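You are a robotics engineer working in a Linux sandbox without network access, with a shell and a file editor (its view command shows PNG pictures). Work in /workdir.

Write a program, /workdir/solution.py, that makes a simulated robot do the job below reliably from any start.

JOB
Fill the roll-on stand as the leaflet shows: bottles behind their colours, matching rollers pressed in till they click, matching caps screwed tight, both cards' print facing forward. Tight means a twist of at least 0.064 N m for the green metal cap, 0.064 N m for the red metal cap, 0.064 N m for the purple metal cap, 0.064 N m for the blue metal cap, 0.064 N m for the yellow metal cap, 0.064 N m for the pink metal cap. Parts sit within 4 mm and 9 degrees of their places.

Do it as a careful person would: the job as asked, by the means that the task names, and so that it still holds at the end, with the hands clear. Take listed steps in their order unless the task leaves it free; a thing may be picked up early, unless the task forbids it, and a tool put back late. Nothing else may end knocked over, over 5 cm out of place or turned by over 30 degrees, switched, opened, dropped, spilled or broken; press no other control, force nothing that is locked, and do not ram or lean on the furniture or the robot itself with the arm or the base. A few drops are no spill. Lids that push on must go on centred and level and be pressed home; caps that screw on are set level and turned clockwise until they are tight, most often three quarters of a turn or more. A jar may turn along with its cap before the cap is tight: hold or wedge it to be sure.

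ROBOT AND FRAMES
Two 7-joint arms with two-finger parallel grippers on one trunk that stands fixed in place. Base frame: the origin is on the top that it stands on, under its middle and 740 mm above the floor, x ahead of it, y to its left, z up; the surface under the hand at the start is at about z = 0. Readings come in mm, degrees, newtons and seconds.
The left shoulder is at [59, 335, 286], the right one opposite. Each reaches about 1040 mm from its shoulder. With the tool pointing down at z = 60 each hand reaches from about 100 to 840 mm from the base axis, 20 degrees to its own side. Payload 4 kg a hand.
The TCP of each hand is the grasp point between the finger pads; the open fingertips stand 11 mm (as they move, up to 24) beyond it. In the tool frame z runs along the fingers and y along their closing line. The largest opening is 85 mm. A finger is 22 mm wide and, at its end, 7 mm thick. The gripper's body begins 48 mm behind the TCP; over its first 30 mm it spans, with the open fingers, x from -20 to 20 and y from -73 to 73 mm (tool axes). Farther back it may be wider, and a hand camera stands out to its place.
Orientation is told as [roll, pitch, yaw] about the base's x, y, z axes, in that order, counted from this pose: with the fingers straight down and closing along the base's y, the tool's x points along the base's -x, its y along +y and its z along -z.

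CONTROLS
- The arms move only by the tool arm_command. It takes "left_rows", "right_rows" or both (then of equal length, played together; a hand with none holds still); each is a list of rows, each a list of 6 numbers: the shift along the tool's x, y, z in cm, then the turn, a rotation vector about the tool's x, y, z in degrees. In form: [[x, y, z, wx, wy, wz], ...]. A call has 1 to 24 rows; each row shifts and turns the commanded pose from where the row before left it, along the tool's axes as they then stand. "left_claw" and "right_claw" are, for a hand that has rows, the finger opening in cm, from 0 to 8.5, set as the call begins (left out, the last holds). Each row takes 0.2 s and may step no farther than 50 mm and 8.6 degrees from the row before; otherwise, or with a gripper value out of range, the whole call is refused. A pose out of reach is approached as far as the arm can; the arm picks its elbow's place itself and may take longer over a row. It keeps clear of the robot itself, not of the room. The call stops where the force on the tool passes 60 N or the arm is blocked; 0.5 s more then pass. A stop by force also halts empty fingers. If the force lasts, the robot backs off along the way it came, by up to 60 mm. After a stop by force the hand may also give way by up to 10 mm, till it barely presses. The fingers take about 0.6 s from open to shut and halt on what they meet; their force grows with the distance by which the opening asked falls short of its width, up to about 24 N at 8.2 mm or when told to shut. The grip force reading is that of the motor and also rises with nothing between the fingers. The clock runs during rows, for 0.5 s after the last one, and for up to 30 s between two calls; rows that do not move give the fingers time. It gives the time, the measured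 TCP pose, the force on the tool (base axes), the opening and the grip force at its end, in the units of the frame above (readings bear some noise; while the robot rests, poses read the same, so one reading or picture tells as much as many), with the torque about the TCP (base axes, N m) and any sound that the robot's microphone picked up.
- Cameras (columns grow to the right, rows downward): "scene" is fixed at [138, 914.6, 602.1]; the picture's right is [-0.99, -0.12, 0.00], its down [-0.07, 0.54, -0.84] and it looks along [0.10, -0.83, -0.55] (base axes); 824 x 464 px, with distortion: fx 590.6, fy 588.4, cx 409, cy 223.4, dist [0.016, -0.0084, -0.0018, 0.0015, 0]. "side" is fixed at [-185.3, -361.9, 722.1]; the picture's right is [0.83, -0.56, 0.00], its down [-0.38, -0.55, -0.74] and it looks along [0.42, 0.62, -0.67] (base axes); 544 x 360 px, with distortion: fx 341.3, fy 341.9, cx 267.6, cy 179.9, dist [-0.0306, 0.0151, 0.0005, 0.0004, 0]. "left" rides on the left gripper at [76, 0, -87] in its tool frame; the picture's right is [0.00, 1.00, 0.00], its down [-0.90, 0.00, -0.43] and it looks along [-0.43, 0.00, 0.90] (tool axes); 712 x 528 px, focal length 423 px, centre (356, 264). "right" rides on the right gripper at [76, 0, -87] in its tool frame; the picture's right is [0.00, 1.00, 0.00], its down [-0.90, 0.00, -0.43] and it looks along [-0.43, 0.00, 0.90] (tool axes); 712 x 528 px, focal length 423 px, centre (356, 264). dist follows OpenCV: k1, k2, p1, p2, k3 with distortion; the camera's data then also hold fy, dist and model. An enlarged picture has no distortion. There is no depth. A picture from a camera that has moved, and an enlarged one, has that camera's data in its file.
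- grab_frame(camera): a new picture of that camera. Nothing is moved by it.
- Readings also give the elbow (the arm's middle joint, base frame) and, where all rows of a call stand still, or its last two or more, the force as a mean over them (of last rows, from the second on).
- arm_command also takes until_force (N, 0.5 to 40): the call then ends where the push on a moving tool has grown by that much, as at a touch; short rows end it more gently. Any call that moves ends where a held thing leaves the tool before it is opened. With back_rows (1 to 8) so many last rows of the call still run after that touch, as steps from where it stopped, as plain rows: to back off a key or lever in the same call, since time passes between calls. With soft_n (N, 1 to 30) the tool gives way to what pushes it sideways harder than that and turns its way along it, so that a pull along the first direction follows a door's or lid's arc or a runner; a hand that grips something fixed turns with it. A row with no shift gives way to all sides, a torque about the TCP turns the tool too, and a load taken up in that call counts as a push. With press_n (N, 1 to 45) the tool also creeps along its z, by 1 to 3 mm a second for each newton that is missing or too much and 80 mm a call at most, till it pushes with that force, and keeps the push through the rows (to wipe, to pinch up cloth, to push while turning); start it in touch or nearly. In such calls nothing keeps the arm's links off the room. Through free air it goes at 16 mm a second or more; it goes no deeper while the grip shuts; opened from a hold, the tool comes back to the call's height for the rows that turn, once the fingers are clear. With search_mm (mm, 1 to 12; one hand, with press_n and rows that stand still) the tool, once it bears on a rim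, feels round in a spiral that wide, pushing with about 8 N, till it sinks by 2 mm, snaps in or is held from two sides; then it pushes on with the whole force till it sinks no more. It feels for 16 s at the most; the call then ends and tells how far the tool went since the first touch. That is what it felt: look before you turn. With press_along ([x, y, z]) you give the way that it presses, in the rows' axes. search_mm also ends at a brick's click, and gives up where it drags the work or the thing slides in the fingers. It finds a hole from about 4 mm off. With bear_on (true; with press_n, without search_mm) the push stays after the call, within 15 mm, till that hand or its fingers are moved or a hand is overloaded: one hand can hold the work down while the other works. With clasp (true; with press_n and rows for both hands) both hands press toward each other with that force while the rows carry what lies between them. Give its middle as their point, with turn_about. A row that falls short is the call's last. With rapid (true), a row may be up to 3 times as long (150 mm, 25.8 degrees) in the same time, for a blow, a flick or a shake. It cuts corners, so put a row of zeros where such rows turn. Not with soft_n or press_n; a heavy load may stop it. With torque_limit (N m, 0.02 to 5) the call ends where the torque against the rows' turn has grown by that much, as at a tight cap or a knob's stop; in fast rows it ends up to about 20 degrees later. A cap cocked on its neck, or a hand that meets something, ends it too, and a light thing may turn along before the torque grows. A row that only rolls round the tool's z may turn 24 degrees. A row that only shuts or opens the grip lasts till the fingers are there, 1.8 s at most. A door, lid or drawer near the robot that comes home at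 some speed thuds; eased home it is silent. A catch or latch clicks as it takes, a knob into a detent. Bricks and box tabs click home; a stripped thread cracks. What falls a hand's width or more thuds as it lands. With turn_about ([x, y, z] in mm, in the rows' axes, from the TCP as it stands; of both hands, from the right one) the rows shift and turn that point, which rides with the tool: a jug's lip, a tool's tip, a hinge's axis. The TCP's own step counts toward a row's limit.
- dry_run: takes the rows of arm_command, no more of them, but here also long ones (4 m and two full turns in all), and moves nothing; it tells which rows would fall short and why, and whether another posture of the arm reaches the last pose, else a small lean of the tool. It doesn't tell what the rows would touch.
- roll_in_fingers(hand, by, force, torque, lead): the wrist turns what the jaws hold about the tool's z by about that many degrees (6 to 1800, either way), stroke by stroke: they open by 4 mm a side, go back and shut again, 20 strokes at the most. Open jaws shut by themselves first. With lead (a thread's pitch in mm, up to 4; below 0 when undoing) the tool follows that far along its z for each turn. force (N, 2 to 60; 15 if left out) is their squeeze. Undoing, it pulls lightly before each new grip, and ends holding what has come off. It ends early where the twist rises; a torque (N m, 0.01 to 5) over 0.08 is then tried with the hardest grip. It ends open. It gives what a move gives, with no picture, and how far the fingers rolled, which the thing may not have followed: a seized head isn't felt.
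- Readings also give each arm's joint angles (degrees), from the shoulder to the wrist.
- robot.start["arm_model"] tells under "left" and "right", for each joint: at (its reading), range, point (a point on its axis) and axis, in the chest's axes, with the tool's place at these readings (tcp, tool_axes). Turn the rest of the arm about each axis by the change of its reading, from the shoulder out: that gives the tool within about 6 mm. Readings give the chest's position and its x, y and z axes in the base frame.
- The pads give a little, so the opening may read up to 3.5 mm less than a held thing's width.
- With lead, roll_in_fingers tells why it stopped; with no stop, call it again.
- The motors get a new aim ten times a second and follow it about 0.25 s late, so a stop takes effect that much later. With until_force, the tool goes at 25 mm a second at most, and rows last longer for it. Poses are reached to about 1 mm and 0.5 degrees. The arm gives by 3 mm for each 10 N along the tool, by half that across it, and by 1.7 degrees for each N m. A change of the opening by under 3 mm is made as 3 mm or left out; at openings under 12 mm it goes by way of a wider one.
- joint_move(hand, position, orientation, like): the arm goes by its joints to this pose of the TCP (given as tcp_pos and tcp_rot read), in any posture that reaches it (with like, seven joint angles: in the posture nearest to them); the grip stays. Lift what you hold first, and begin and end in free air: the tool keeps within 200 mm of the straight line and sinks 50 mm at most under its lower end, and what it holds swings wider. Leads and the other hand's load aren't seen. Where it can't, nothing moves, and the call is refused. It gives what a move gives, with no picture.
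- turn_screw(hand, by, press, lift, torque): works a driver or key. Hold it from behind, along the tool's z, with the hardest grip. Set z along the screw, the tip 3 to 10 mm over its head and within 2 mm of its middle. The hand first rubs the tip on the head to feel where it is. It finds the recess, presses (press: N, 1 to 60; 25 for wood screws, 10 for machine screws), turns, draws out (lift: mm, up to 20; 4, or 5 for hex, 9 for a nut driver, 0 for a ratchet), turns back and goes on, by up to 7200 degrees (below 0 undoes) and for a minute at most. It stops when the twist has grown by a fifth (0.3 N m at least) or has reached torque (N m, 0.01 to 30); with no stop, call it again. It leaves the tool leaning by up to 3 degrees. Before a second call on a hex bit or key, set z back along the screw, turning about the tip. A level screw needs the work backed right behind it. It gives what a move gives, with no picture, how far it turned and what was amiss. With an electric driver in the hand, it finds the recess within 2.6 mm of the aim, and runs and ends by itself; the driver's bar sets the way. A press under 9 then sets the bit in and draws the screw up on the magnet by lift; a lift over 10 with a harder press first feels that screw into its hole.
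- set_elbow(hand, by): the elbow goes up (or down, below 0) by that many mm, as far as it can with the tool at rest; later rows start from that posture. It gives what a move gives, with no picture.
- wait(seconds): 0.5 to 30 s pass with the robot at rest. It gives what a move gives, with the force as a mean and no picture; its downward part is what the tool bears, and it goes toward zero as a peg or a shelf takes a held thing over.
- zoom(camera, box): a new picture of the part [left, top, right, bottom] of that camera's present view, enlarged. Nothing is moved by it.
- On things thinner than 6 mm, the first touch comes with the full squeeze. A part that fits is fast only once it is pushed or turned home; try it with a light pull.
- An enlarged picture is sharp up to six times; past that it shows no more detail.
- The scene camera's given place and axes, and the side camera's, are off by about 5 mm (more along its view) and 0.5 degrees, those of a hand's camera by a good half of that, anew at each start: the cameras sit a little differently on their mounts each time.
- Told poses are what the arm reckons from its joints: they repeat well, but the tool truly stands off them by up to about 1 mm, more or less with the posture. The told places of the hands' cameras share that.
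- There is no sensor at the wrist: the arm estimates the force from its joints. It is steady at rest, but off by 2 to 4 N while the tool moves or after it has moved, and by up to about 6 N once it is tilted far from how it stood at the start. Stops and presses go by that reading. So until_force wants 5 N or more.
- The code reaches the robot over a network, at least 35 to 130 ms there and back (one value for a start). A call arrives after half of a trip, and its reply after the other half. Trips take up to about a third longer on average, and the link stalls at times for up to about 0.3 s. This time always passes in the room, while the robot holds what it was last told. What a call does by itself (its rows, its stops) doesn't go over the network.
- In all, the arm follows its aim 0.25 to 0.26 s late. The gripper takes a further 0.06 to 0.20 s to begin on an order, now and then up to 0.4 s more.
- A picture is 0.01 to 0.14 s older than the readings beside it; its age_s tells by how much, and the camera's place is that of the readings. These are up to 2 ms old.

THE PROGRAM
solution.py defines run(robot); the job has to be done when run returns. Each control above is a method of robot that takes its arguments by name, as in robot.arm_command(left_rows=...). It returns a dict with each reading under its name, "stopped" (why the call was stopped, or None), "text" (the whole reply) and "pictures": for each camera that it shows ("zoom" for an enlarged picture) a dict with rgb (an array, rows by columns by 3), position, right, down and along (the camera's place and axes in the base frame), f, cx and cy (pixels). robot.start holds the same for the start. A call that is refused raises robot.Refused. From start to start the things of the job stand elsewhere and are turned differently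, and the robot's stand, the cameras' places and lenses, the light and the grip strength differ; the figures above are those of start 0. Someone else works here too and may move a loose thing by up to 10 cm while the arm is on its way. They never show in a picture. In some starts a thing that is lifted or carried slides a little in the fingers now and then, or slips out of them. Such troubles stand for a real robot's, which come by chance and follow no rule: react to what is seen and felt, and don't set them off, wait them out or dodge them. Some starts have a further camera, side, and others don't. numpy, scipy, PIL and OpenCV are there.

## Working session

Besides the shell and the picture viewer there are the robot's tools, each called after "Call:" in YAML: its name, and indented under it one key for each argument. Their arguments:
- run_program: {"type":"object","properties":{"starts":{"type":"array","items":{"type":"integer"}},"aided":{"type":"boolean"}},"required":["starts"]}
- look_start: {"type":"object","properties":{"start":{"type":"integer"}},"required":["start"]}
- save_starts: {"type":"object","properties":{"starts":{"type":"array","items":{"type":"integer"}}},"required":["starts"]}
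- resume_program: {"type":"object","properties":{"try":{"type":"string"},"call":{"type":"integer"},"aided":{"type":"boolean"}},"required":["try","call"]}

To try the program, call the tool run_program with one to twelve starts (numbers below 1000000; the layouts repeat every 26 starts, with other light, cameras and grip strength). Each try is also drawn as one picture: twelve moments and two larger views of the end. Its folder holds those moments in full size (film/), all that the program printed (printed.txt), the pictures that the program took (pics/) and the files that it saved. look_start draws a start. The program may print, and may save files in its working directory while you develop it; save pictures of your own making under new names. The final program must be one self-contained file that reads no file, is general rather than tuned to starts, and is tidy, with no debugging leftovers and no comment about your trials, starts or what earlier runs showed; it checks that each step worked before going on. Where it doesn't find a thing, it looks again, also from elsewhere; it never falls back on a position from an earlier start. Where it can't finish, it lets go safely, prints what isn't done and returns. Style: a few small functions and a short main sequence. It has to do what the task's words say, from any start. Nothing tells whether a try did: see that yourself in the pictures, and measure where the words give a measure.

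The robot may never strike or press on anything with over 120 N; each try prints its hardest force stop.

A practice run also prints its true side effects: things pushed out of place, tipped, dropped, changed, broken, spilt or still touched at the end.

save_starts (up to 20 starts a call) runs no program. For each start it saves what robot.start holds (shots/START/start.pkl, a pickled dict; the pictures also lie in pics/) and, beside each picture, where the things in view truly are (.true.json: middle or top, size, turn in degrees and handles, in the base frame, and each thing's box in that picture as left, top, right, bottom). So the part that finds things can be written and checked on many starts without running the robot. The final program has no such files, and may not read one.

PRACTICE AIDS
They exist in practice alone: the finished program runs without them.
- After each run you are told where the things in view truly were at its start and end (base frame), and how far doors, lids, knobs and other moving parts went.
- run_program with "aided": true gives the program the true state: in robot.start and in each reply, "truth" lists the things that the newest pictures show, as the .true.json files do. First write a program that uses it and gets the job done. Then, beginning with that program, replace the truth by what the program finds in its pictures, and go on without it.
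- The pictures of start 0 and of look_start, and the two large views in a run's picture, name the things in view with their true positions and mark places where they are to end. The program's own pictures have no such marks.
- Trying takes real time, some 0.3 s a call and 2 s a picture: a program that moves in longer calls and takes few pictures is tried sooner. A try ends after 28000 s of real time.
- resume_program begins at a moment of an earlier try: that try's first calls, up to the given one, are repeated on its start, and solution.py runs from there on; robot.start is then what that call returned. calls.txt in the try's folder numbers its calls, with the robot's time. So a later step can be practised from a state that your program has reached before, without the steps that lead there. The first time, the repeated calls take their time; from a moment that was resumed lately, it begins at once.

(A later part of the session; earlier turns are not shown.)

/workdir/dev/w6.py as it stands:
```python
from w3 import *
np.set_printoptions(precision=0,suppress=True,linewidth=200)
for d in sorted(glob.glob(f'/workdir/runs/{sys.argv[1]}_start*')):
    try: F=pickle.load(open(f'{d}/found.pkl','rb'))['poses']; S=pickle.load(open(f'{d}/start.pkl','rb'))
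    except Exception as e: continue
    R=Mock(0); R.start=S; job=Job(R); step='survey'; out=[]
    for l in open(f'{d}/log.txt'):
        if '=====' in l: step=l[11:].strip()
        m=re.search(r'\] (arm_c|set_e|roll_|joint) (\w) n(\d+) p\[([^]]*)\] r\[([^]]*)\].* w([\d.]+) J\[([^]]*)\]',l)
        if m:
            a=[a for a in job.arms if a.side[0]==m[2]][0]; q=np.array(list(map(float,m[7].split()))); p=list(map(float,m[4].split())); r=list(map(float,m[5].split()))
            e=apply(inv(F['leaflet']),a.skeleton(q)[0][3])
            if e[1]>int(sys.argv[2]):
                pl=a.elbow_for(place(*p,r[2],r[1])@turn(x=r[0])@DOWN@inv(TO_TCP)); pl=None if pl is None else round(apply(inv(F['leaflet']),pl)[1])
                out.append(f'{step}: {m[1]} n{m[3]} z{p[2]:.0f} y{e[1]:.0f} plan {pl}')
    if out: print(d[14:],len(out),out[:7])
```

Call:
run_program:
  starts: [112,113,114,115,116,117,118,119,120,121,122,123]

```text
start 112: the program ran to its end; ended at 1548 s after 1264 calls; force stops 0; side effects: none; picture: runs/036_start112/film.png
truly, at the start (base frame, mm): roll-on stand middle [269.0, 192.0, 16.0], turned -47.0 degrees; green roll-on bottle middle [378.0, 141.0, 34.0], turned -142.0 degrees; red roll-on bottle middle [440.0, 317.0, 34.0], turned 126.0 degrees; purple roll-on bottle middle [351.0, 327.0, 34.0], turned -114.0 degrees; blue roll-on bottle middle [308.0, 417.0, 34.0], turned -152.0 degrees; yellow roll-on bottle middle [216.0, 295.0, 34.0], turned -126.0 degrees; pink roll-on bottle middle [367.0, 264.0, 34.0], turned -79.0 degrees; header card middle [492.0, 191.0, 80.0], turned -132.0 degrees; price card middle [466.0, 214.0, 32.0], turned -132.0 degrees; green roller insert middle [124.0, 179.0, 6.0], turned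 0.0 degrees; red roller insert middle [41.0, 105.0, 6.0], turned 160.0 degrees; purple roller insert middle [147.0, -147.0, 6.0], turned 143.0 degrees; blue roller insert middle [200.0, -181.0, 6.0], turned 73.0 degrees; yellow roller insert middle [275.0, 41.0, 6.0], turned -101.0 degrees; pink roller insert middle [-51.0, 84.0, 6.0], turned 108.0 degrees; green metal cap middle [70.0, 71.0, 15.0], turned -125.0 degrees
truly, at the end (base frame, mm): roll-on stand middle [264.0, 198.0, 16.0], turned -48.0 degrees; green roll-on bottle middle [251.0, 251.0, 42.0], turned -142.0 degrees; red roll-on bottle middle [283.0, 215.0, 42.0], turned 128.0 degrees; purple roll-on bottle middle [316.0, 179.0, 42.0], turned -52.0 degrees; blue roll-on bottle middle [216.0, 219.0, 42.0], turned -142.0 degrees; yellow roll-on bottle middle [248.0, 183.0, 42.0], turned -143.0 degrees; pink roll-on bottle middle [280.0, 147.0, 42.0], turned -53.0 degrees; header card middle [305.0, 235.0, 83.0], turned -48.0 degrees; price card middle [219.0, 158.0, 35.0], turned -48.0 degrees; green roller insert middle [251.0, 251.0, 78.0], turned 109.0 degrees; red roller insert middle [283.0, 215.0, 78.0], turned 96.0 degrees; purple roller insert middle [316.0, 179.0, 78.0], turned 175.0 degrees; blue roller insert middle [216.0, 219.0, 78.0], turned 176.0 degrees; yellow roller insert middle [248.0, 183.0, 78.0], turned -160.0 degrees; green metal cap middle [251.0, 251.0, 80.0], turned -126.0 degrees; red metal cap middle [283.0, 215.0, 80.0], turned -167.0 degrees
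real 1862 cpu 98

start 113: the program ran to its end; ended at 1573 s after 1215 calls; force stops 0; side effects: none; picture: runs/036_start113/film.png
truly, at the start (base frame, mm): roll-on stand middle [311.0, -309.0, 16.0], turned -89.0 degrees; green roll-on bottle middle [296.0, -159.0, 34.0], turned -70.0 degrees; red roll-on bottle middle [381.0, -137.0, 34.0], turned -126.0 degrees; purple roll-on bottle middle [115.0, -203.0, 34.0], turned -95.0 degrees; blue roll-on bottle middle [177.0, -100.0, 34.0], turned -82.0 degrees; yellow roll-on bottle middle [125.0, -245.0, 34.0], turned -61.0 degrees; pink roll-on bottle middle [177.0, -240.0, 34.0], turned -7.0 degrees; header card middle [524.0, -153.0, 80.0], turned -112.0 degrees; price card middle [492.0, -140.0, 32.0], turned -112.0 degrees; green roller insert middle [338.0, -605.0, 6.0], turned -172.0 degrees; red roller insert middle [427.0, -360.0, 6.0], turned -8.0 degrees; purple roller insert middle [76.0, -470.0, 6.0], turned -150.0 degrees; blue roller insert middle [175.0, -341.0, 6.0], turned -50.0 degrees; yellow roller insert middle [164.0, -582.0, 6.0], turned -5.0 degrees; pink roller insert middle [223.0, -676.0, 6.0], turned 61.0 degrees; green metal cap middle [203.0, -494.0, 15.0], turned -88.0 degrees
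truly, at the end (base frame, mm): roll-on stand middle [313.0, -311.0, 16.0], turned -90.0 degrees; green roll-on bottle middle [338.0, -262.0, 42.0], turned -94.0 degrees; red roll-on bottle middle [339.0, -310.0, 42.0], turned 176.0 degrees; purple roll-on bottle middle [339.0, -358.0, 42.0], turned -4.0 degrees; blue roll-on bottle middle [290.0, -263.0, 42.0], turned -94.0 degrees; yellow roll-on bottle middle [291.0, -311.0, 42.0], turned -4.0 degrees; pink roll-on bottle middle [291.0, -359.0, 42.0], turned -4.0 degrees; header card middle [368.0, -311.0, 83.0], turned -90.0 degrees; price card middle [253.0, -311.0, 35.0], turned -89.0 degrees; green roller insert middle [338.0, -262.0, 78.0], turned -138.0 degrees; red roller insert middle [339.0, -310.0, 78.0], turned -136.0 degrees; blue roller insert middle [290.0, -263.0, 78.0], turned 76.0 degrees; yellow roller insert middle [291.0, -311.0, 78.0], turned -108.0 degrees; pink roller insert middle [291.0, -359.0, 78.0], turned 180.0 degrees; green metal cap middle [338.0, -262.0, 80.0], turned -48.0 degrees; red metal cap middle [339.0, -310.0, 80.0], turned -156.0 degrees
real 1879 cpu 89

start 114: the program ran to its end; ended at 1482 s after 1232 calls; force stops 0; side effects: none; picture: runs/036_start114/film.png
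truly, at the start (base frame, mm): roll-on stand middle [282.0, -322.0, 16.0], turned -71.0 degrees; green roll-on bottle middle [326.0, -190.0, 34.0], turned -99.0 degrees; red roll-on bottle middle [189.0, -101.0, 34.0], turned -89.0 degrees; purple roll-on bottle middle [139.0, -153.0, 34.0], turned -85.0 degrees; blue roll-on bottle middle [147.0, -89.0, 34.0], turned -75.0 degrees; yellow roll-on bottle middle [162.0, -232.0, 34.0], turned -63.0 degrees; pink roll-on bottle middle [268.0, -153.0, 34.0], turned -52.0 degrees; header card middle [464.0, -224.0, 80.0], turned -84.0 degrees; price card middle [430.0, -227.0, 32.0], turned -84.0 degrees; green roller insert middle [393.0, -631.0, 6.0], turned -174.0 degrees; red roller insert middle [470.0, -352.0, 6.0], turned -14.0 degrees; purple roller insert middle [311.0, -651.0, 6.0], turned -35.0 degrees; blue roller insert middle [476.0, -419.0, 6.0], turned 162.0 degrees; yellow roller insert middle [473.0, -505.0, 6.0], turned 179.0 degrees; pink roller insert middle [205.0, -448.0, 6.0], turned -37.0 degrees; green metal cap middle [186.0, -496.0, 15.0], turned -122.0 degrees
truly, at the end (base frame, mm): roll-on stand middle [285.0, -321.0, 16.0], turned -72.0 degrees; green roll-on bottle middle [295.0, -267.0, 42.0], turned -76.0 degrees; red roll-on bottle middle [310.0, -313.0, 42.0], turned -77.0 degrees; purple roll-on bottle middle [324.0, -359.0, 42.0], turned -76.0 degrees; blue roll-on bottle middle [250.0, -282.0, 42.0], turned -77.0 degrees; yellow roll-on bottle middle [264.0, -328.0, 42.0], turned -76.0 degrees; pink roll-on bottle middle [279.0, -374.0, 42.0], turned 13.0 degrees; header card middle [338.0, -305.0, 83.0], turned -72.0 degrees; price card middle [228.0, -340.0, 35.0],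 turned -72.0 degrees; green roller insert middle [295.0, -267.0, 78.0], turned -138.0 degrees; red roller insert middle [310.0, -313.0, 78.0], turned -117.0 degrees; purple roller insert middle [324.0, -359.0, 78.0], turned -149.0 degrees; blue roller insert middle [250.0, -282.0, 78.0], turned 61.0 degrees; yellow roller insert middle [264.0, -328.0, 78.0], turned 149.0 degrees; pink roller insert middle [279.0, -374.0, 78.0], turned -96.0 degrees; green metal cap middle [295.0, -267.0, 80.0], turned -154.0 degrees
real 1791 cpu 97

start 115: the program ran to its end; ended at 1587 s after 1321 calls; force stops 0; side effects: none; picture: runs/036_start115/film.png
truly, at the start (base frame, mm): roll-on stand middle [264.0, 241.0, 16.0], turned -138.0 degrees; green roll-on bottle middle [417.0, 271.0, 34.0], turned 41.0 degrees; red roll-on bottle middle [508.0, 362.0, 34.0], turned -132.0 degrees; purple roll-on bottle middle [309.0, 430.0, 34.0], turned 130.0 degrees; blue roll-on bottle middle [453.0, 432.0, 34.0], turned -116.0 degrees; yellow roll-on bottle middle [339.0, 363.0, 34.0], turned -132.0 degrees; pink roll-on bottle middle [436.0, 348.0, 34.0], turned -125.0 degrees; header card middle [530.0, 240.0, 80.0], turned -145.0 degrees; price card middle [511.0, 268.0, 32.0], turned -145.0 degrees; green roller insert middle [146.0, 317.0, 6.0], turned 100.0 degrees; red roller insert middle [431.0, 168.0, 6.0], turned -143.0 degrees; purple roller insert middle [333.0, 150.0, 6.0], turned 109.0 degrees; blue roller insert middle [362.0, 116.0, 6.0], turned 79.0 degrees; yellow roller insert middle [276.0, 82.0, 6.0], turned 31.0 degrees; pink roller insert middle [416.0, 105.0, 6.0], turned 49.0 degrees; green metal cap middle [-9.0, 93.0, 15.0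], turned -164.0 degrees
truly, at the end (base frame, mm): roll-on stand middle [261.0, 230.0, 16.0], turned -140.0 degrees; green roll-on bottle middle [315.0, 241.0, 42.0], turned 37.0 degrees; red roll-on bottle middle [278.0, 210.0, 42.0], turned -144.0 degrees; purple roll-on bottle middle [241.0, 179.0, 42.0], turned 125.0 degrees; blue roll-on bottle middle [284.0, 277.0, 42.0], turned -144.0 degrees; yellow roll-on bottle middle [247.0, 247.0, 42.0], turned -145.0 degrees; pink roll-on bottle middle [210.0, 216.0, 42.0], turned -145.0 degrees; header card middle [297.0, 185.0, 83.0], turned -140.0 degrees; price card middle [223.0, 276.0, 35.0], turned -141.0 degrees; red roller insert middle [278.0, 210.0, 78.0], turned -118.0 degrees; purple roller insert middle [241.0, 179.0, 78.0], turned -140.0 degrees; blue roller insert middle [284.0, 277.0, 78.0], turned 110.0 degrees; yellow roller insert middle [247.0, 247.0, 78.0], turned 71.0 degrees; pink roller insert middle [210.0, 216.0, 78.0], turned -102.0 degrees; green metal cap middle [315.0, 241.0, 80.0], turned -155.0 degrees; red metal cap middle [278.0, 210.0, 80.0], turned -147.0 degrees
real 1982 cpu 117

start 116: the program ran to its end; ended at 1625 s after 1357 calls; force stops 0; side effects: none; picture: runs/036_start116/film.png
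truly, at the start (base frame, mm): roll-on stand middle [293.0, 142.0, 16.0], turned -90.0 degrees; green roll-on bottle middle [336.0, 267.0, 34.0], turned -75.0 degrees; red roll-on bottle middle [264.0, 418.0, 34.0], turned -79.0 degrees; purple roll-on bottle middle [110.0, 246.0, 34.0], turned -54.0 degrees; blue roll-on bottle middle [198.0, 398.0, 34.0], turned -85.0 degrees; yellow roll-on bottle middle [216.0, 309.0, 34.0], turned -92.0 degrees; pink roll-on bottle middle [194.0, 216.0, 34.0], turned 24.0 degrees; header card middle [355.0, 377.0, 80.0], turned -93.0 degrees; price card middle [321.0, 379.0, 32.0], turned -93.0 degrees; green roller insert middle [348.0, -173.0, 6.0], turned -103.0 degrees; red roller insert middle [326.0, 31.0, 6.0], turned 30.0 degrees; purple roller insert middle [123.0, -167.0, 6.0], turned 82.0 degrees; blue roller insert middle [249.0, 260.0, 6.0], turned -17.0 degrees; yellow roller insert middle [199.0, 59.0, 6.0], turned -19.0 degrees; pink roller insert middle [151.0, 55.0, 6.0], turned -123.0 degrees; green metal cap middle [112.0, -58.0, 15.0], turned -63.0 degrees
truly, at the end (base frame, mm): roll-on stand middle [296.0, 144.0, 16.0], turned -91.0 degrees; green roll-on bottle middle [323.0, 191.0, 42.0], turned -95.0 degrees; red roll-on bottle middle [322.0, 143.0, 42.0], turned -95.0 degrees; purple roll-on bottle middle [321.0, 95.0, 42.0], turned -5.0 degrees; blue roll-on bottle middle [275.0, 192.0, 42.0], turned -95.0 degrees; yellow roll-on bottle middle [274.0, 144.0, 42.0], turned -5.0 degrees; pink roll-on bottle middle [273.0, 96.0, 42.0], turned -5.0 degrees; header card middle [353.0, 143.0, 83.0], turned -91.0 degrees; price card middle [236.0, 145.0, 35.0], turned -91.0 degrees; green roller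 insert middle [323.0, 191.0, 78.0], turned 132.0 degrees; purple roller insert middle [321.0, 95.0, 78.0], turned -94.0 degrees; blue roller insert middle [275.0, 192.0, 78.0], turned 87.0 degrees; yellow roller insert middle [274.0, 144.0, 78.0], turned 86.0 degrees; pink roller insert middle [273.0, 96.0, 78.0], turned 88.0 degrees; green metal cap middle [323.0, 191.0, 80.0], turned -45.0 degrees; red metal cap middle [322.0, 143.0, 80.0], turned -138.0 degrees
real 2047 cpu 97

start 117: the program ran to its end; ended at 1692 s after 1395 calls; force stops 0; side effects: none; picture: runs/036_start117/film.png
truly, at the start (base frame, mm): roll-on stand middle [255.0, 247.0, 16.0], turned -113.0 degrees; green roll-on bottle middle [404.0, 292.0, 34.0], turned -118.0 degrees; red roll-on bottle middle [492.0, 361.0, 34.0], turned -152.0 degrees; purple roll-on bottle middle [325.0, 427.0, 34.0], turned -87.0 degrees; blue roll-on bottle middle [371.0, 401.0, 34.0], turned -148.0 degrees; yellow roll-on bottle middle [325.0, 371.0, 34.0], turned -135.0 degrees; pink roll-on bottle middle [420.0, 332.0, 34.0], turned -37.0 degrees; header card middle [537.0, 251.0, 80.0], turned -109.0 degrees; price card middle [505.0, 262.0, 32.0], turned -109.0 degrees; green roller insert middle [23.0, 150.0, 6.0], turned -133.0 degrees; red roller insert middle [381.0, 159.0, 6.0], turned -3.0 degrees; purple roller insert middle [-37.0, 200.0, 6.0], turned 173.0 degrees; blue roller insert middle [119.0, -47.0, 6.0], turned -10.0 degrees; yellow roller insert middle [300.0, 85.0, 6.0], turned -153.0 degrees; pink roller insert middle [323.0, 37.0, 6.0], turned -67.0 degrees; green metal cap middle [36.0, 193.0, 15.0], turned -159.0 degrees
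truly, at the end (base frame, mm): roll-on stand middle [254.0, 246.0, 16.0], turned -113.0 degrees; green roll-on bottle middle [297.0, 280.0, 42.0], turned -118.0 degrees; red roll-on bottle middle [278.0, 236.0, 42.0], turned 152.0 degrees; purple roll-on bottle middle [259.0, 192.0, 42.0], turned -118.0 degrees; blue roll-on bottle middle [253.0, 299.0, 42.0], turned -118.0 degrees; yellow roll-on bottle middle [234.0, 255.0, 42.0], turned -118.0 degrees; pink roll-on bottle middle [215.0, 211.0, 42.0], turned -118.0 degrees; header card middle [304.0, 224.0, 83.0], turned -113.0 degrees; price card middle [199.0, 270.0, 35.0], turned -114.0 degrees; green roller insert middle [297.0, 280.0, 78.0], turned -115.0 degrees; red roller insert middle [278.0, 236.0, 78.0], turned -120.0 degrees; purple roller insert middle [259.0, 192.0, 78.0], turned 165.0 degrees; blue roller insert middle [253.0, 299.0, 78.0], turned 20.0 degrees; yellow roller insert middle [234.0, 255.0, 78.0], turned -161.0 degrees; pink roller insert middle [215.0, 211.0, 78.0], turned 169.0 degrees; green metal cap middle [297.0, 280.0, 80.0], turned -164.0 degrees
real 2146 cpu 163

start 118: the program ran to its end; ended at 1510 s after 1233 calls; force stops 0; side effects: none; picture: runs/036_start118/film.png
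truly, at the start (base frame, mm): roll-on stand middle [242.0, 116.0, 16.0], turned -80.0 degrees; green roll-on bottle middle [139.0, 284.0, 34.0], turned -112.0 degrees; red roll-on bottle middle [291.0, 434.0, 34.0], turned 85.0 degrees; purple roll-on bottle middle [276.0, 269.0, 34.0], turned -69.0 degrees; blue roll-on bottle middle [233.0, 416.0, 34.0], turned -91.0 degrees; yellow roll-on bottle middle [182.0, 243.0, 34.0], turned 146.0 degrees; pink roll-on bottle middle [159.0, 376.0, 34.0], turned -83.0 degrees; header card middle [385.0, 306.0, 80.0], turned -94.0 degrees; price card middle [351.0, 309.0, 32.0], turned -94.0 degrees; green roller insert middle [407.0, -62.0, 6.0], turned 139.0 degrees; red roller insert middle [128.0, -85.0, 6.0], turned -24.0 degrees; purple roller insert middle [103.0, -44.0, 6.0], turned 152.0 degrees; blue roller insert middle [167.0, -234.0, 6.0], turned -132.0 degrees; yellow roller insert middle [132.0, 136.0, 6.0], turned 150.0 degrees; pink roller insert middle [357.0, 67.0, 6.0], turned 174.0 degrees; green metal cap middle [306.0, -160.0, 15.0], turned -107.0 degrees
truly, at the end (base frame, mm): roll-on stand middle [252.0, 133.0, 16.0], turned -84.0 degrees; green roll-on bottle middle [273.0, 184.0, 42.0], turned -88.0 degrees; red roll-on bottle middle [277.0, 136.0, 42.0], turned 91.0 degrees; purple roll-on bottle middle [282.0, 88.0, 42.0], turned -89.0 degrees; blue roll-on bottle middle [225.0, 179.0, 42.0], turned -88.0 degrees; yellow roll-on bottle middle [230.0, 131.0, 42.0], turned -179.0 degrees; pink roll-on bottle middle [234.0, 83.0, 42.0], turned -179.0 degrees; header card middle [306.0, 138.0, 83.0], turned -85.0 degrees; price card middle [192.0, 127.0, 35.0], turned -85.0 degrees; red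 roller insert middle [277.0, 136.0, 78.0], turned 138.0 degrees; purple roller insert middle [282.0, 88.0, 78.0], turned 137.0 degrees; yellow roller insert middle [230.0, 131.0, 78.0], turned 61.0 degrees; pink roller insert middle [234.0, 83.0, 78.0], turned -163.0 degrees; green metal cap middle [273.0, 184.0, 80.0], turned -100.0 degrees; red metal cap middle [277.0, 136.0, 80.0], turned -27.0 degrees; purple metal cap middle [282.0, 88.0, 80.0], turned -85.0 degrees
real 1830 cpu 94

start 119: the program ran to its end; ended at 1491 s after 1248 calls; force stops 0; side effects: none; picture: runs/036_start119/film.png
truly, at the start (base frame, mm): roll-on stand middle [256.0, 233.0, 16.0], turned -160.0 degrees; green roll-on bottle middle [409.0, 189.0, 34.0], turned -156.0 degrees; red roll-on bottle middle [494.0, 402.0, 34.0], turned -122.0 degrees; purple roll-on bottle middle [280.0, 468.0, 34.0], turned -115.0 degrees; blue roll-on bottle middle [433.0, 458.0, 34.0], turned 117.0 degrees; yellow roll-on bottle middle [321.0, 392.0, 34.0], turned -142.0 degrees; pink roll-on bottle middle [425.0, 354.0, 34.0], turned -110.0 degrees; header card middle [562.0, 242.0, 80.0], turned -143.0 degrees; price card middle [541.0, 270.0, 32.0], turned -143.0 degrees; green roller insert middle [287.0, -66.0, 6.0], turned 36.0 degrees; red roller insert middle [296.0, 86.0, 6.0], turned -36.0 degrees; purple roller insert middle [129.0, -121.0, 6.0], turned 50.0 degrees; blue roller insert middle [140.0, 23.0, 6.0], turned -32.0 degrees; yellow roller insert middle [461.0, 172.0, 6.0], turned -113.0 degrees; pink roller insert middle [292.0, 39.0, 6.0], turned 25.0 degrees; green metal cap middle [-23.0, 123.0, 15.0], turned -131.0 degrees
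truly, at the end (base frame, mm): roll-on stand middle [259.0, 230.0, 16.0], turned -161.0 degrees; green roll-on bottle middle [313.0, 221.0, 42.0], turned -165.0 degrees; red roll-on bottle middle [267.0, 206.0, 42.0], turned -75.0 degrees; purple roll-on bottle middle [222.0, 190.0, 42.0], turned -165.0 degrees; blue roll-on bottle middle [297.0, 267.0, 42.0], turned 106.0 degrees; yellow roll-on bottle middle [252.0, 251.0, 42.0], turned -165.0 degrees; pink roll-on bottle middle [206.0, 235.0, 42.0], turned -75.0 degrees; header card middle [276.0, 180.0, 83.0], turned -161.0 degrees; price card middle [238.0, 287.0, 35.0], turned -161.0 degrees; green roller insert middle [313.0, 221.0, 78.0], turned -137.0 degrees; red roller insert middle [267.0, 206.0, 78.0], turned -152.0 degrees; purple roller insert middle [222.0, 190.0, 78.0], turned 146.0 degrees; blue roller insert middle [297.0, 267.0, 78.0], turned 75.0 degrees; yellow roller insert middle [252.0, 251.0, 78.0], turned -119.0 degrees; pink roller insert middle [206.0, 235.0, 78.0], turned -124.0 degrees; green metal cap middle [313.0, 221.0, 80.0], turned -139.0 degrees
real 1831 cpu 116

start 120: the program ran to its end; ended at 1956 s after 1523 calls; force stops 0; side effects: none; picture: runs/036_start120/film.png
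truly, at the start (base frame, mm): roll-on stand middle [254.0, 198.0, 16.0], turned -127.0 degrees; green roll-on bottle middle [414.0, 303.0, 34.0], turned -113.0 degrees; red roll-on bottle middle [461.0, 401.0, 34.0], turned -136.0 degrees; purple roll-on bottle middle [303.0, 463.0, 34.0], turned -122.0 degrees; blue roll-on bottle middle [442.0, 469.0, 34.0], turned -106.0 degrees; yellow roll-on bottle middle [196.0, 319.0, 34.0], turned -53.0 degrees; pink roll-on bottle middle [373.0, 427.0, 34.0], turned -138.0 degrees; header card middle [528.0, 259.0, 80.0], turned -110.0 degrees; price card middle [496.0, 271.0, 32.0], turned -110.0 degrees; green roller insert middle [133.0, -63.0, 6.0], turned -101.0 degrees; red roller insert middle [150.0, 350.0, 6.0], turned -18.0 degrees; purple roller insert middle [293.0, -45.0, 6.0], turned -109.0 degrees; blue roller insert middle [356.0, 85.0, 6.0], turned 12.0 degrees; yellow roller insert middle [57.0, 182.0, 6.0], turned 156.0 degrees; pink roller insert middle [82.0, -13.0, 6.0], turned -15.0 degrees; green metal cap middle [22.0, 160.0, 9.0], turned -32.0 degrees
truly, at the end (base frame, mm): roll-on stand middle [252.0, 196.0, 16.0], turned -128.0 degrees; green roll-on bottle middle [302.0, 218.0, 42.0], turned -132.0 degrees; red roll-on bottle middle [273.0, 180.0, 42.0], turned -132.0 degrees; purple roll-on bottle middle [243.0, 142.0, 42.0], turned -132.0 degrees; blue roll-on bottle middle [264.0, 247.0, 42.0], turned -42.0 degrees; yellow roll-on bottle middle [235.0, 209.0, 42.0], turned -42.0 degrees; pink roll-on bottle middle [205.0, 171.0, 42.0], turned -132.0 degrees; header card middle [295.0, 162.0, 83.0], turned -128.0 degrees; price card middle [205.0, 233.0, 35.0], turned -128.0 degrees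; green roller insert middle [302.0, 218.0, 78.0], turned -129.0 degrees; purple roller insert middle [243.0, 142.0, 78.0], turned -165.0 degrees; blue roller insert middle [264.0, 247.0, 78.0], turned 94.0 degrees; yellow roller insert middle [235.0, 209.0, 78.0], turned -85.0 degrees; green metal cap middle [302.0, 218.0, 80.0], turned -171.0 degrees; red metal cap middle [273.0, 180.0, 80.0], turned -55.0 degrees; purple metal cap middle [243.0, 142.0, 80.0], turned -113.0 degrees
real 2519 cpu 179

start 121: the program ran to its end; ended at 1543 s after 1254 calls; force stops 0; side effects: none; picture: runs/036_start121/film.png
truly, at the start (base frame, mm): roll-on stand middle [249.0, -342.0, 16.0], turned -87.0 degrees; green roll-on bottle middle [291.0, -224.0, 34.0], turned -96.0 degrees; red roll-on bottle middle [239.0, -211.0, 34.0], turned -77.0 degrees; purple roll-on bottle middle [101.0, -178.0, 34.0], turned -71.0 degrees; blue roll-on bottle middle [94.0, -105.0, 34.0], turned 84.0 degrees; yellow roll-on bottle middle [143.0, -291.0, 34.0], turned -87.0 degrees; pink roll-on bottle middle [180.0, -224.0, 34.0], turned -93.0 degrees; header card middle [409.0, -261.0, 80.0], turned -90.0 degrees; price card middle [375.0, -261.0, 32.0], turned -90.0 degrees; green roller insert middle [358.0, -379.0, 6.0], turned -163.0 degrees; red roller insert middle [122.0, -613.0, 6.0], turned 40.0 degrees; purple roller insert middle [417.0, -435.0, 6.0], turned 84.0 degrees; blue roller insert middle [426.0, -521.0, 6.0], turned 136.0 degrees; yellow roller insert middle [260.0, -680.0, 6.0], turned 148.0 degrees; pink roller insert middle [404.0, -604.0, 6.0], turned -36.0 degrees; green metal cap middle [169.0, -645.0, 9.0], turned 121.0 degrees
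truly, at the end (base frame, mm): roll-on stand middle [252.0, -340.0, 16.0], turned -88.0 degrees; green roll-on bottle middle [277.0, -292.0, 42.0], turned -93.0 degrees; red roll-on bottle middle [278.0, -340.0, 42.0], turned -3.0 degrees; purple roll-on bottle middle [280.0, -388.0, 42.0], turned -3.0 degrees; blue roll-on bottle middle [229.0, -293.0, 42.0], turned 87.0 degrees; yellow roll-on bottle middle [230.0, -341.0, 42.0], turned 177.0 degrees; pink roll-on bottle middle [232.0, -389.0, 42.0], turned -93.0 degrees; header card middle [308.0, -338.0, 83.0], turned -88.0 degrees; price card middle [193.0, -343.0, 35.0], turned -88.0 degrees; green roller insert middle [277.0, -292.0, 78.0], turned -29.0 degrees; purple roller insert middle [280.0, -388.0, 78.0], turned 44.0 degrees; blue roller insert middle [229.0, -293.0, 78.0], turned -30.0 degrees; yellow roller insert middle [230.0, -341.0, 78.0], turned 160.0 degrees; pink roller insert middle [232.0, -389.0, 78.0], turned -166.0 degrees; green metal cap middle [277.0, -292.0, 80.0], turned 56.0 degrees; red metal cap middle [278.0, -340.0, 80.0], turned -30.0 degrees
real 1879 cpu 94

start 122: the program ran to its end; ended at 1394 s after 1164 calls; force stops 0; side effects: none; picture: runs/036_start122/film.png
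truly, at the start (base frame, mm): roll-on stand middle [316.0, 95.0, 16.0], turned -90.0 degrees; green roll-on bottle middle [187.0, 203.0, 34.0], turned 113.0 degrees; red roll-on bottle middle [359.0, 257.0, 34.0], turned -85.0 degrees; purple roll-on bottle middle [321.0, 345.0, 34.0], turned -73.0 degrees; blue roll-on bottle middle [193.0, 356.0, 34.0], turned -65.0 degrees; yellow roll-on bottle middle [297.0, 207.0, 34.0], turned -72.0 degrees; pink roll-on bottle middle [256.0, 335.0, 34.0], turned -122.0 degrees; header card middle [438.0, 306.0, 80.0], turned -91.0 degrees; price card middle [404.0, 306.0, 32.0], turned -91.0 degrees; green roller insert middle [432.0, 176.0, 6.0], turned 75.0 degrees; red roller insert middle [444.0, -120.0, 6.0], turned -80.0 degrees; purple roller insert middle [271.0, -238.0, 6.0], turned 168.0 degrees; blue roller insert middle [100.0, -77.0, 6.0], turned 61.0 degrees; yellow roller insert middle [470.0, -10.0, 6.0], turned 46.0 degrees; pink roller insert middle [417.0, 35.0, 6.0], turned -31.0 degrees; green metal cap middle [127.0, -135.0, 15.0], turned -87.0 degrees
truly, at the end (base frame, mm): roll-on stand middle [322.0, 97.0, 16.0], turned -92.0 degrees; green roll-on bottle middle [349.0, 144.0, 42.0], turned 174.0 degrees; red roll-on bottle middle [348.0, 96.0, 42.0], turned -96.0 degrees; purple roll-on bottle middle [346.0, 48.0, 42.0], turned -96.0 degrees; blue roll-on bottle middle [301.0, 146.0, 42.0], turned -96.0 degrees; yellow roll-on bottle middle [300.0, 98.0, 42.0], turned -96.0 degrees; pink roll-on bottle middle [298.0, 50.0, 42.0], turned 174.0 degrees; header card middle [375.0, 95.0, 83.0], turned -92.0 degrees; price card middle [262.0, 99.0, 35.0], turned -92.0 degrees; green roller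 insert middle [349.0, 144.0, 78.0], turned -123.0 degrees; red roller insert middle [348.0, 96.0, 78.0], turned -170.0 degrees; purple roller insert middle [346.0, 48.0, 78.0], turned 162.0 degrees; blue roller insert middle [301.0, 146.0, 78.0], turned 128.0 degrees; yellow roller insert middle [300.0, 98.0, 78.0], turned 80.0 degrees; pink roller insert middle [298.0, 50.0, 78.0], turned -179.0 degrees; green metal cap middle [349.0, 144.0, 80.0], turned -130.0 degrees
real 1737 cpu 101

start 123: the program ran to its end; ended at 1809 s after 1438 calls; force stops 0; side effects: none; picture: runs/036_start123/film.png
truly, at the start (base frame, mm): roll-on stand middle [280.0, 141.0, 16.0], turned -152.0 degrees; green roll-on bottle middle [402.0, 86.0, 34.0], turned -164.0 degrees; red roll-on bottle middle [492.0, 233.0, 34.0], turned -61.0 degrees; purple roll-on bottle middle [221.0, 302.0, 34.0], turned -130.0 degrees; blue roll-on bottle middle [381.0, 350.0, 34.0], turned -131.0 degrees; yellow roll-on bottle middle [410.0, 219.0, 34.0], turned -122.0 degrees; pink roll-on bottle middle [328.0, 282.0, 34.0], turned -102.0 degrees; header card middle [531.0, 140.0, 80.0], turned -129.0 degrees; price card middle [505.0, 161.0, 32.0], turned -129.0 degrees; green roller insert middle [441.0, 43.0, 6.0], turned -127.0 degrees; red roller insert middle [329.0, -1.0, 6.0], turned 26.0 degrees; purple roller insert middle [121.0, -207.0, 6.0], turned 105.0 degrees; blue roller insert middle [402.0, 1.0, 6.0], turned 109.0 degrees; yellow roller insert middle [367.0, 20.0, 6.0], turned 37.0 degrees; pink roller insert middle [27.0, 159.0, 6.0], turned -119.0 degrees; green metal cap middle [64.0, -60.0, 15.0], turned -102.0 degrees
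truly, at the end (base frame, mm): roll-on stand middle [276.0, 135.0, 16.0], turned -152.0 degrees; green roll-on bottle middle [331.0, 135.0, 42.0], turned -156.0 degrees; red roll-on bottle middle [289.0, 112.0, 42.0], turned -66.0 degrees; purple roll-on bottle middle [246.0, 90.0, 42.0], turned -156.0 degrees; blue roll-on bottle middle [308.0, 178.0, 42.0], turned -156.0 degrees; yellow roll-on bottle middle [266.0, 155.0, 42.0], turned -156.0 degrees; pink roll-on bottle middle [223.0, 132.0, 42.0], turned -156.0 degrees; header card middle [303.0, 87.0, 83.0], turned -152.0 degrees; price card middle [248.0, 189.0, 35.0], turned -152.0 degrees; red roller insert middle [289.0, 112.0, 78.0], turned -155.0 degrees; blue roller insert middle [308.0, 178.0, 78.0], turned 83.0 degrees; yellow roller insert middle [266.0, 155.0, 78.0], turned 142.0 degrees; pink roller insert middle [223.0, 132.0, 78.0], turned 141.0 degrees; green metal cap middle [331.0, 135.0, 80.0], turned -130.0 degrees; red metal cap middle [289.0, 112.0, 80.0], turned -73.0 degrees; purple metal cap middle [246.0, 90.0, 80.0], turned -82.0 degrees
real 2352 cpu 205
```

```bash
cd /workdir; ls; ls runs 2>/dev/null | tail -5; cat final.py; wc -l src/*
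```

```text
__pycache__
build.sh
dev
final.py
pics
runs
shots
solution.py
src
start0
036_start119
036_start120
036_start121
036_start122
036_start123
import glob,re,sys
s=''.join(open(f).read() for f in sorted(glob.glob('/workdir/src/[a-y]_*.py')))
s=re.sub(r'^ *note\(.*\n','',s,flags=re.M)
def sub(a,b):
    global s
    assert s.count(a)==1,a
    s=s.replace(a,b)
sub('logged(self, step, thing)','step(thing)')
sub('for cost, arm, pick, put in self.plans','for _, arm, pick, put in self.plans')
sub('''            pose, (share,) = refit(thing, thing.pose, [arm.picture(thing.points(), 14)], (1, 1, 1, 5))''','''            _, (share,) = refit(thing, thing.pose, [arm.picture(thing.points(), 14)], (1, 1, 1, 5))''')
open(sys.argv[1],'w').write(s)
   92 src/a_base.py
  120 src/b_things.py
  184 src/c_vision.py
  232 src/d_arm.py
  158 src/e_cell.py
  208 src/f_scene.py
  247 src/g_job.py
  134 src/h_steps.py
    6 src/i_main.py
 1381 total
```

```bash
cd /workdir; export OMP_NUM_THREADS=1; timeout 120 python3 dev/an.py 036 2>&1 | tail -80
```

```text
start112 cal 2 plans 25 noway 0 short 0 tilted 0 maxF 21.4 ['pink roller leeway 16,16']
start113 cal 2 plans 26 noway 2 short 1 tilted 0 maxF 23.1 ['in hand yellow bottle [-0.2 -0.2 -4.6] 1.0 No']
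start114 cal 2 plans 25 noway 0 short 0 tilted 0 maxF 21.8 ['in hand yellow bottle [ 0.1 -0.4 -4.6] 0.5 No']
start115 cal 2 plans 25 noway 8 short 7 tilted 0 maxF 22.3 ['red roller: 3 lowerings', 'purple cap: search']
start116 cal 2 plans 30 noway 2 short 2 tilted 0 maxF 22.2 ['purple roller: search', 'purple roller: 3 lowerings']
start117 cal 2 plans 27 noway 1 short 0 tilted 0 maxF 21.3 ['purple bottle: search', 'green roller: 3 lowerings', 'make way right 30 -130 -6', 'make way right 30 4 3', 'make way right 30 -131 -15', 'make way right 30 -15 -17', 'make way right 30 4 4', 'make way right 30 5 5', 'seated pink cap 0.17', 'make way left 30 -55 9']
start118 cal 2 plans 24 noway 0 short 0 tilted 0 maxF 21.9 []
start119 cal 2 plans 24 noway 6 short 0 tilted 0 maxF 22.9 ['make way right 30 -133 -39', 'make way right 30 -39 -39', 'make way right 30 -52 -10', 'make way right 30 -10 -12', 'make way right 30 -52 -38', 'make way right 30 -38 -39', 'make way right 30 -51 -12', 'make way right 30 -12 -14', 'make way right 30 -132 -31', 'make way right 30 -31 -32', 'make way right 30 -52 -29', 'make way right 30 -29 -29', 'make way right 30 2 1', 'make way right 30 -28 -26', 'make way right 30 -111 4', 'make way right 30 6 5']
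start120 cal 2 plans 34 noway 6 short 2 tilted 0 maxF 22.6 ['make way right 30 8 -14', 'make way right 30 -14 7', 'make way right 30 -13 8', 'make way right 30 8 -13', 'make way right 30 -13 7', 'make way right 30 -73 -44', 'make way right 30 -44 -44', 'make way right 30 -43 -44', 'make way right 30 -86 -27', 'make way right 30 -27 -28', 'pink roller leeway 14,-8', 'make way right 30 -123 -17', 'make way right 30 -17 -18', 'make way right 30 -2 -1', 'pink roller: search', 'make way right 30 -113 -14', 'make way right 30 -14 -14', 'make way right 30 -21 -3', 'make way right 30 -2 -3']
start121 cal 2 plans 26 noway 6 short 3 tilted 1 maxF 22.1 ['purple roller leeway 14,8']
start122 cal 2 plans 25 noway 0 short 0 tilted 0 maxF 22.0 ['seated yellow roller 0.29']
start123 cal 2 plans 30 noway 12 short 0 tilted 0 maxF 21.8 ['make way right 30 -92 9', 'make way right 30 -43 -43', 'make way right 30 -43 -43', 'make way right 30 -63 -63', 'make way right 30 -63 -64', 'make way right 30 -51 -52', 'make way right 30 -52 -52', 'make way right 30 -42 -41', 'make way right 30 -49 -48', 'make way right 30 -63 -62', 'make way right 30 -62 -63', 'make way right 30 -62 -61', 'make way right 30 -61 -61', 'make way right 30 -42 -41', 'make way right 30 -48 -48', 'make way right 30 -63 -63', 'make way right 30 -63 -63', 'make way right 30 -60 -60', 'make way right 30 -60 -61', 'make way right 30 -79 -69', 'make way right 30 -69 -68', 'make way right 30 -69 -79', 'make way right 30 -79 -78']
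```

```bash
cd /workdir; export OMP_NUM_THREADS=1; mkdir -p dev/src_036 && cp src/* dev/src_036/; for d in runs/036_*; do echo $d $(grep -c "# pressed.* True" $d/printed.txt) $(grep -c "# rolled.* True" $d/printed.txt); done; cd dev; timeout 200 python3 w6.py 036 125 | tail -30
```

```text
runs/036_start112 0 0
runs/036_start113 0 0
runs/036_start114 0 0
runs/036_start115 0 0
runs/036_start116 0 0
runs/036_start117 0 0
runs/036_start118 0 0
runs/036_start119 0 0
runs/036_start120 0 0
runs/036_start121 0 0
runs/036_start122 0 0
runs/036_start123 0 0
036_start119 4 ['deliver pink roller: arm_c n3 z38 y130 plan 63', 'deliver pink roller: arm_c n2 z26 y141 plan 66', 'deliver pink roller: arm_c n2 z27 y141 plan 65', 'deliver pink roller: arm_c n2 z27 y146 plan 65']
036_start120 2 ['deliver blue roller: arm_c n2 z27 y129 plan 57', 'deliver blue roller: arm_c n2 z27 y129 plan 57']
```

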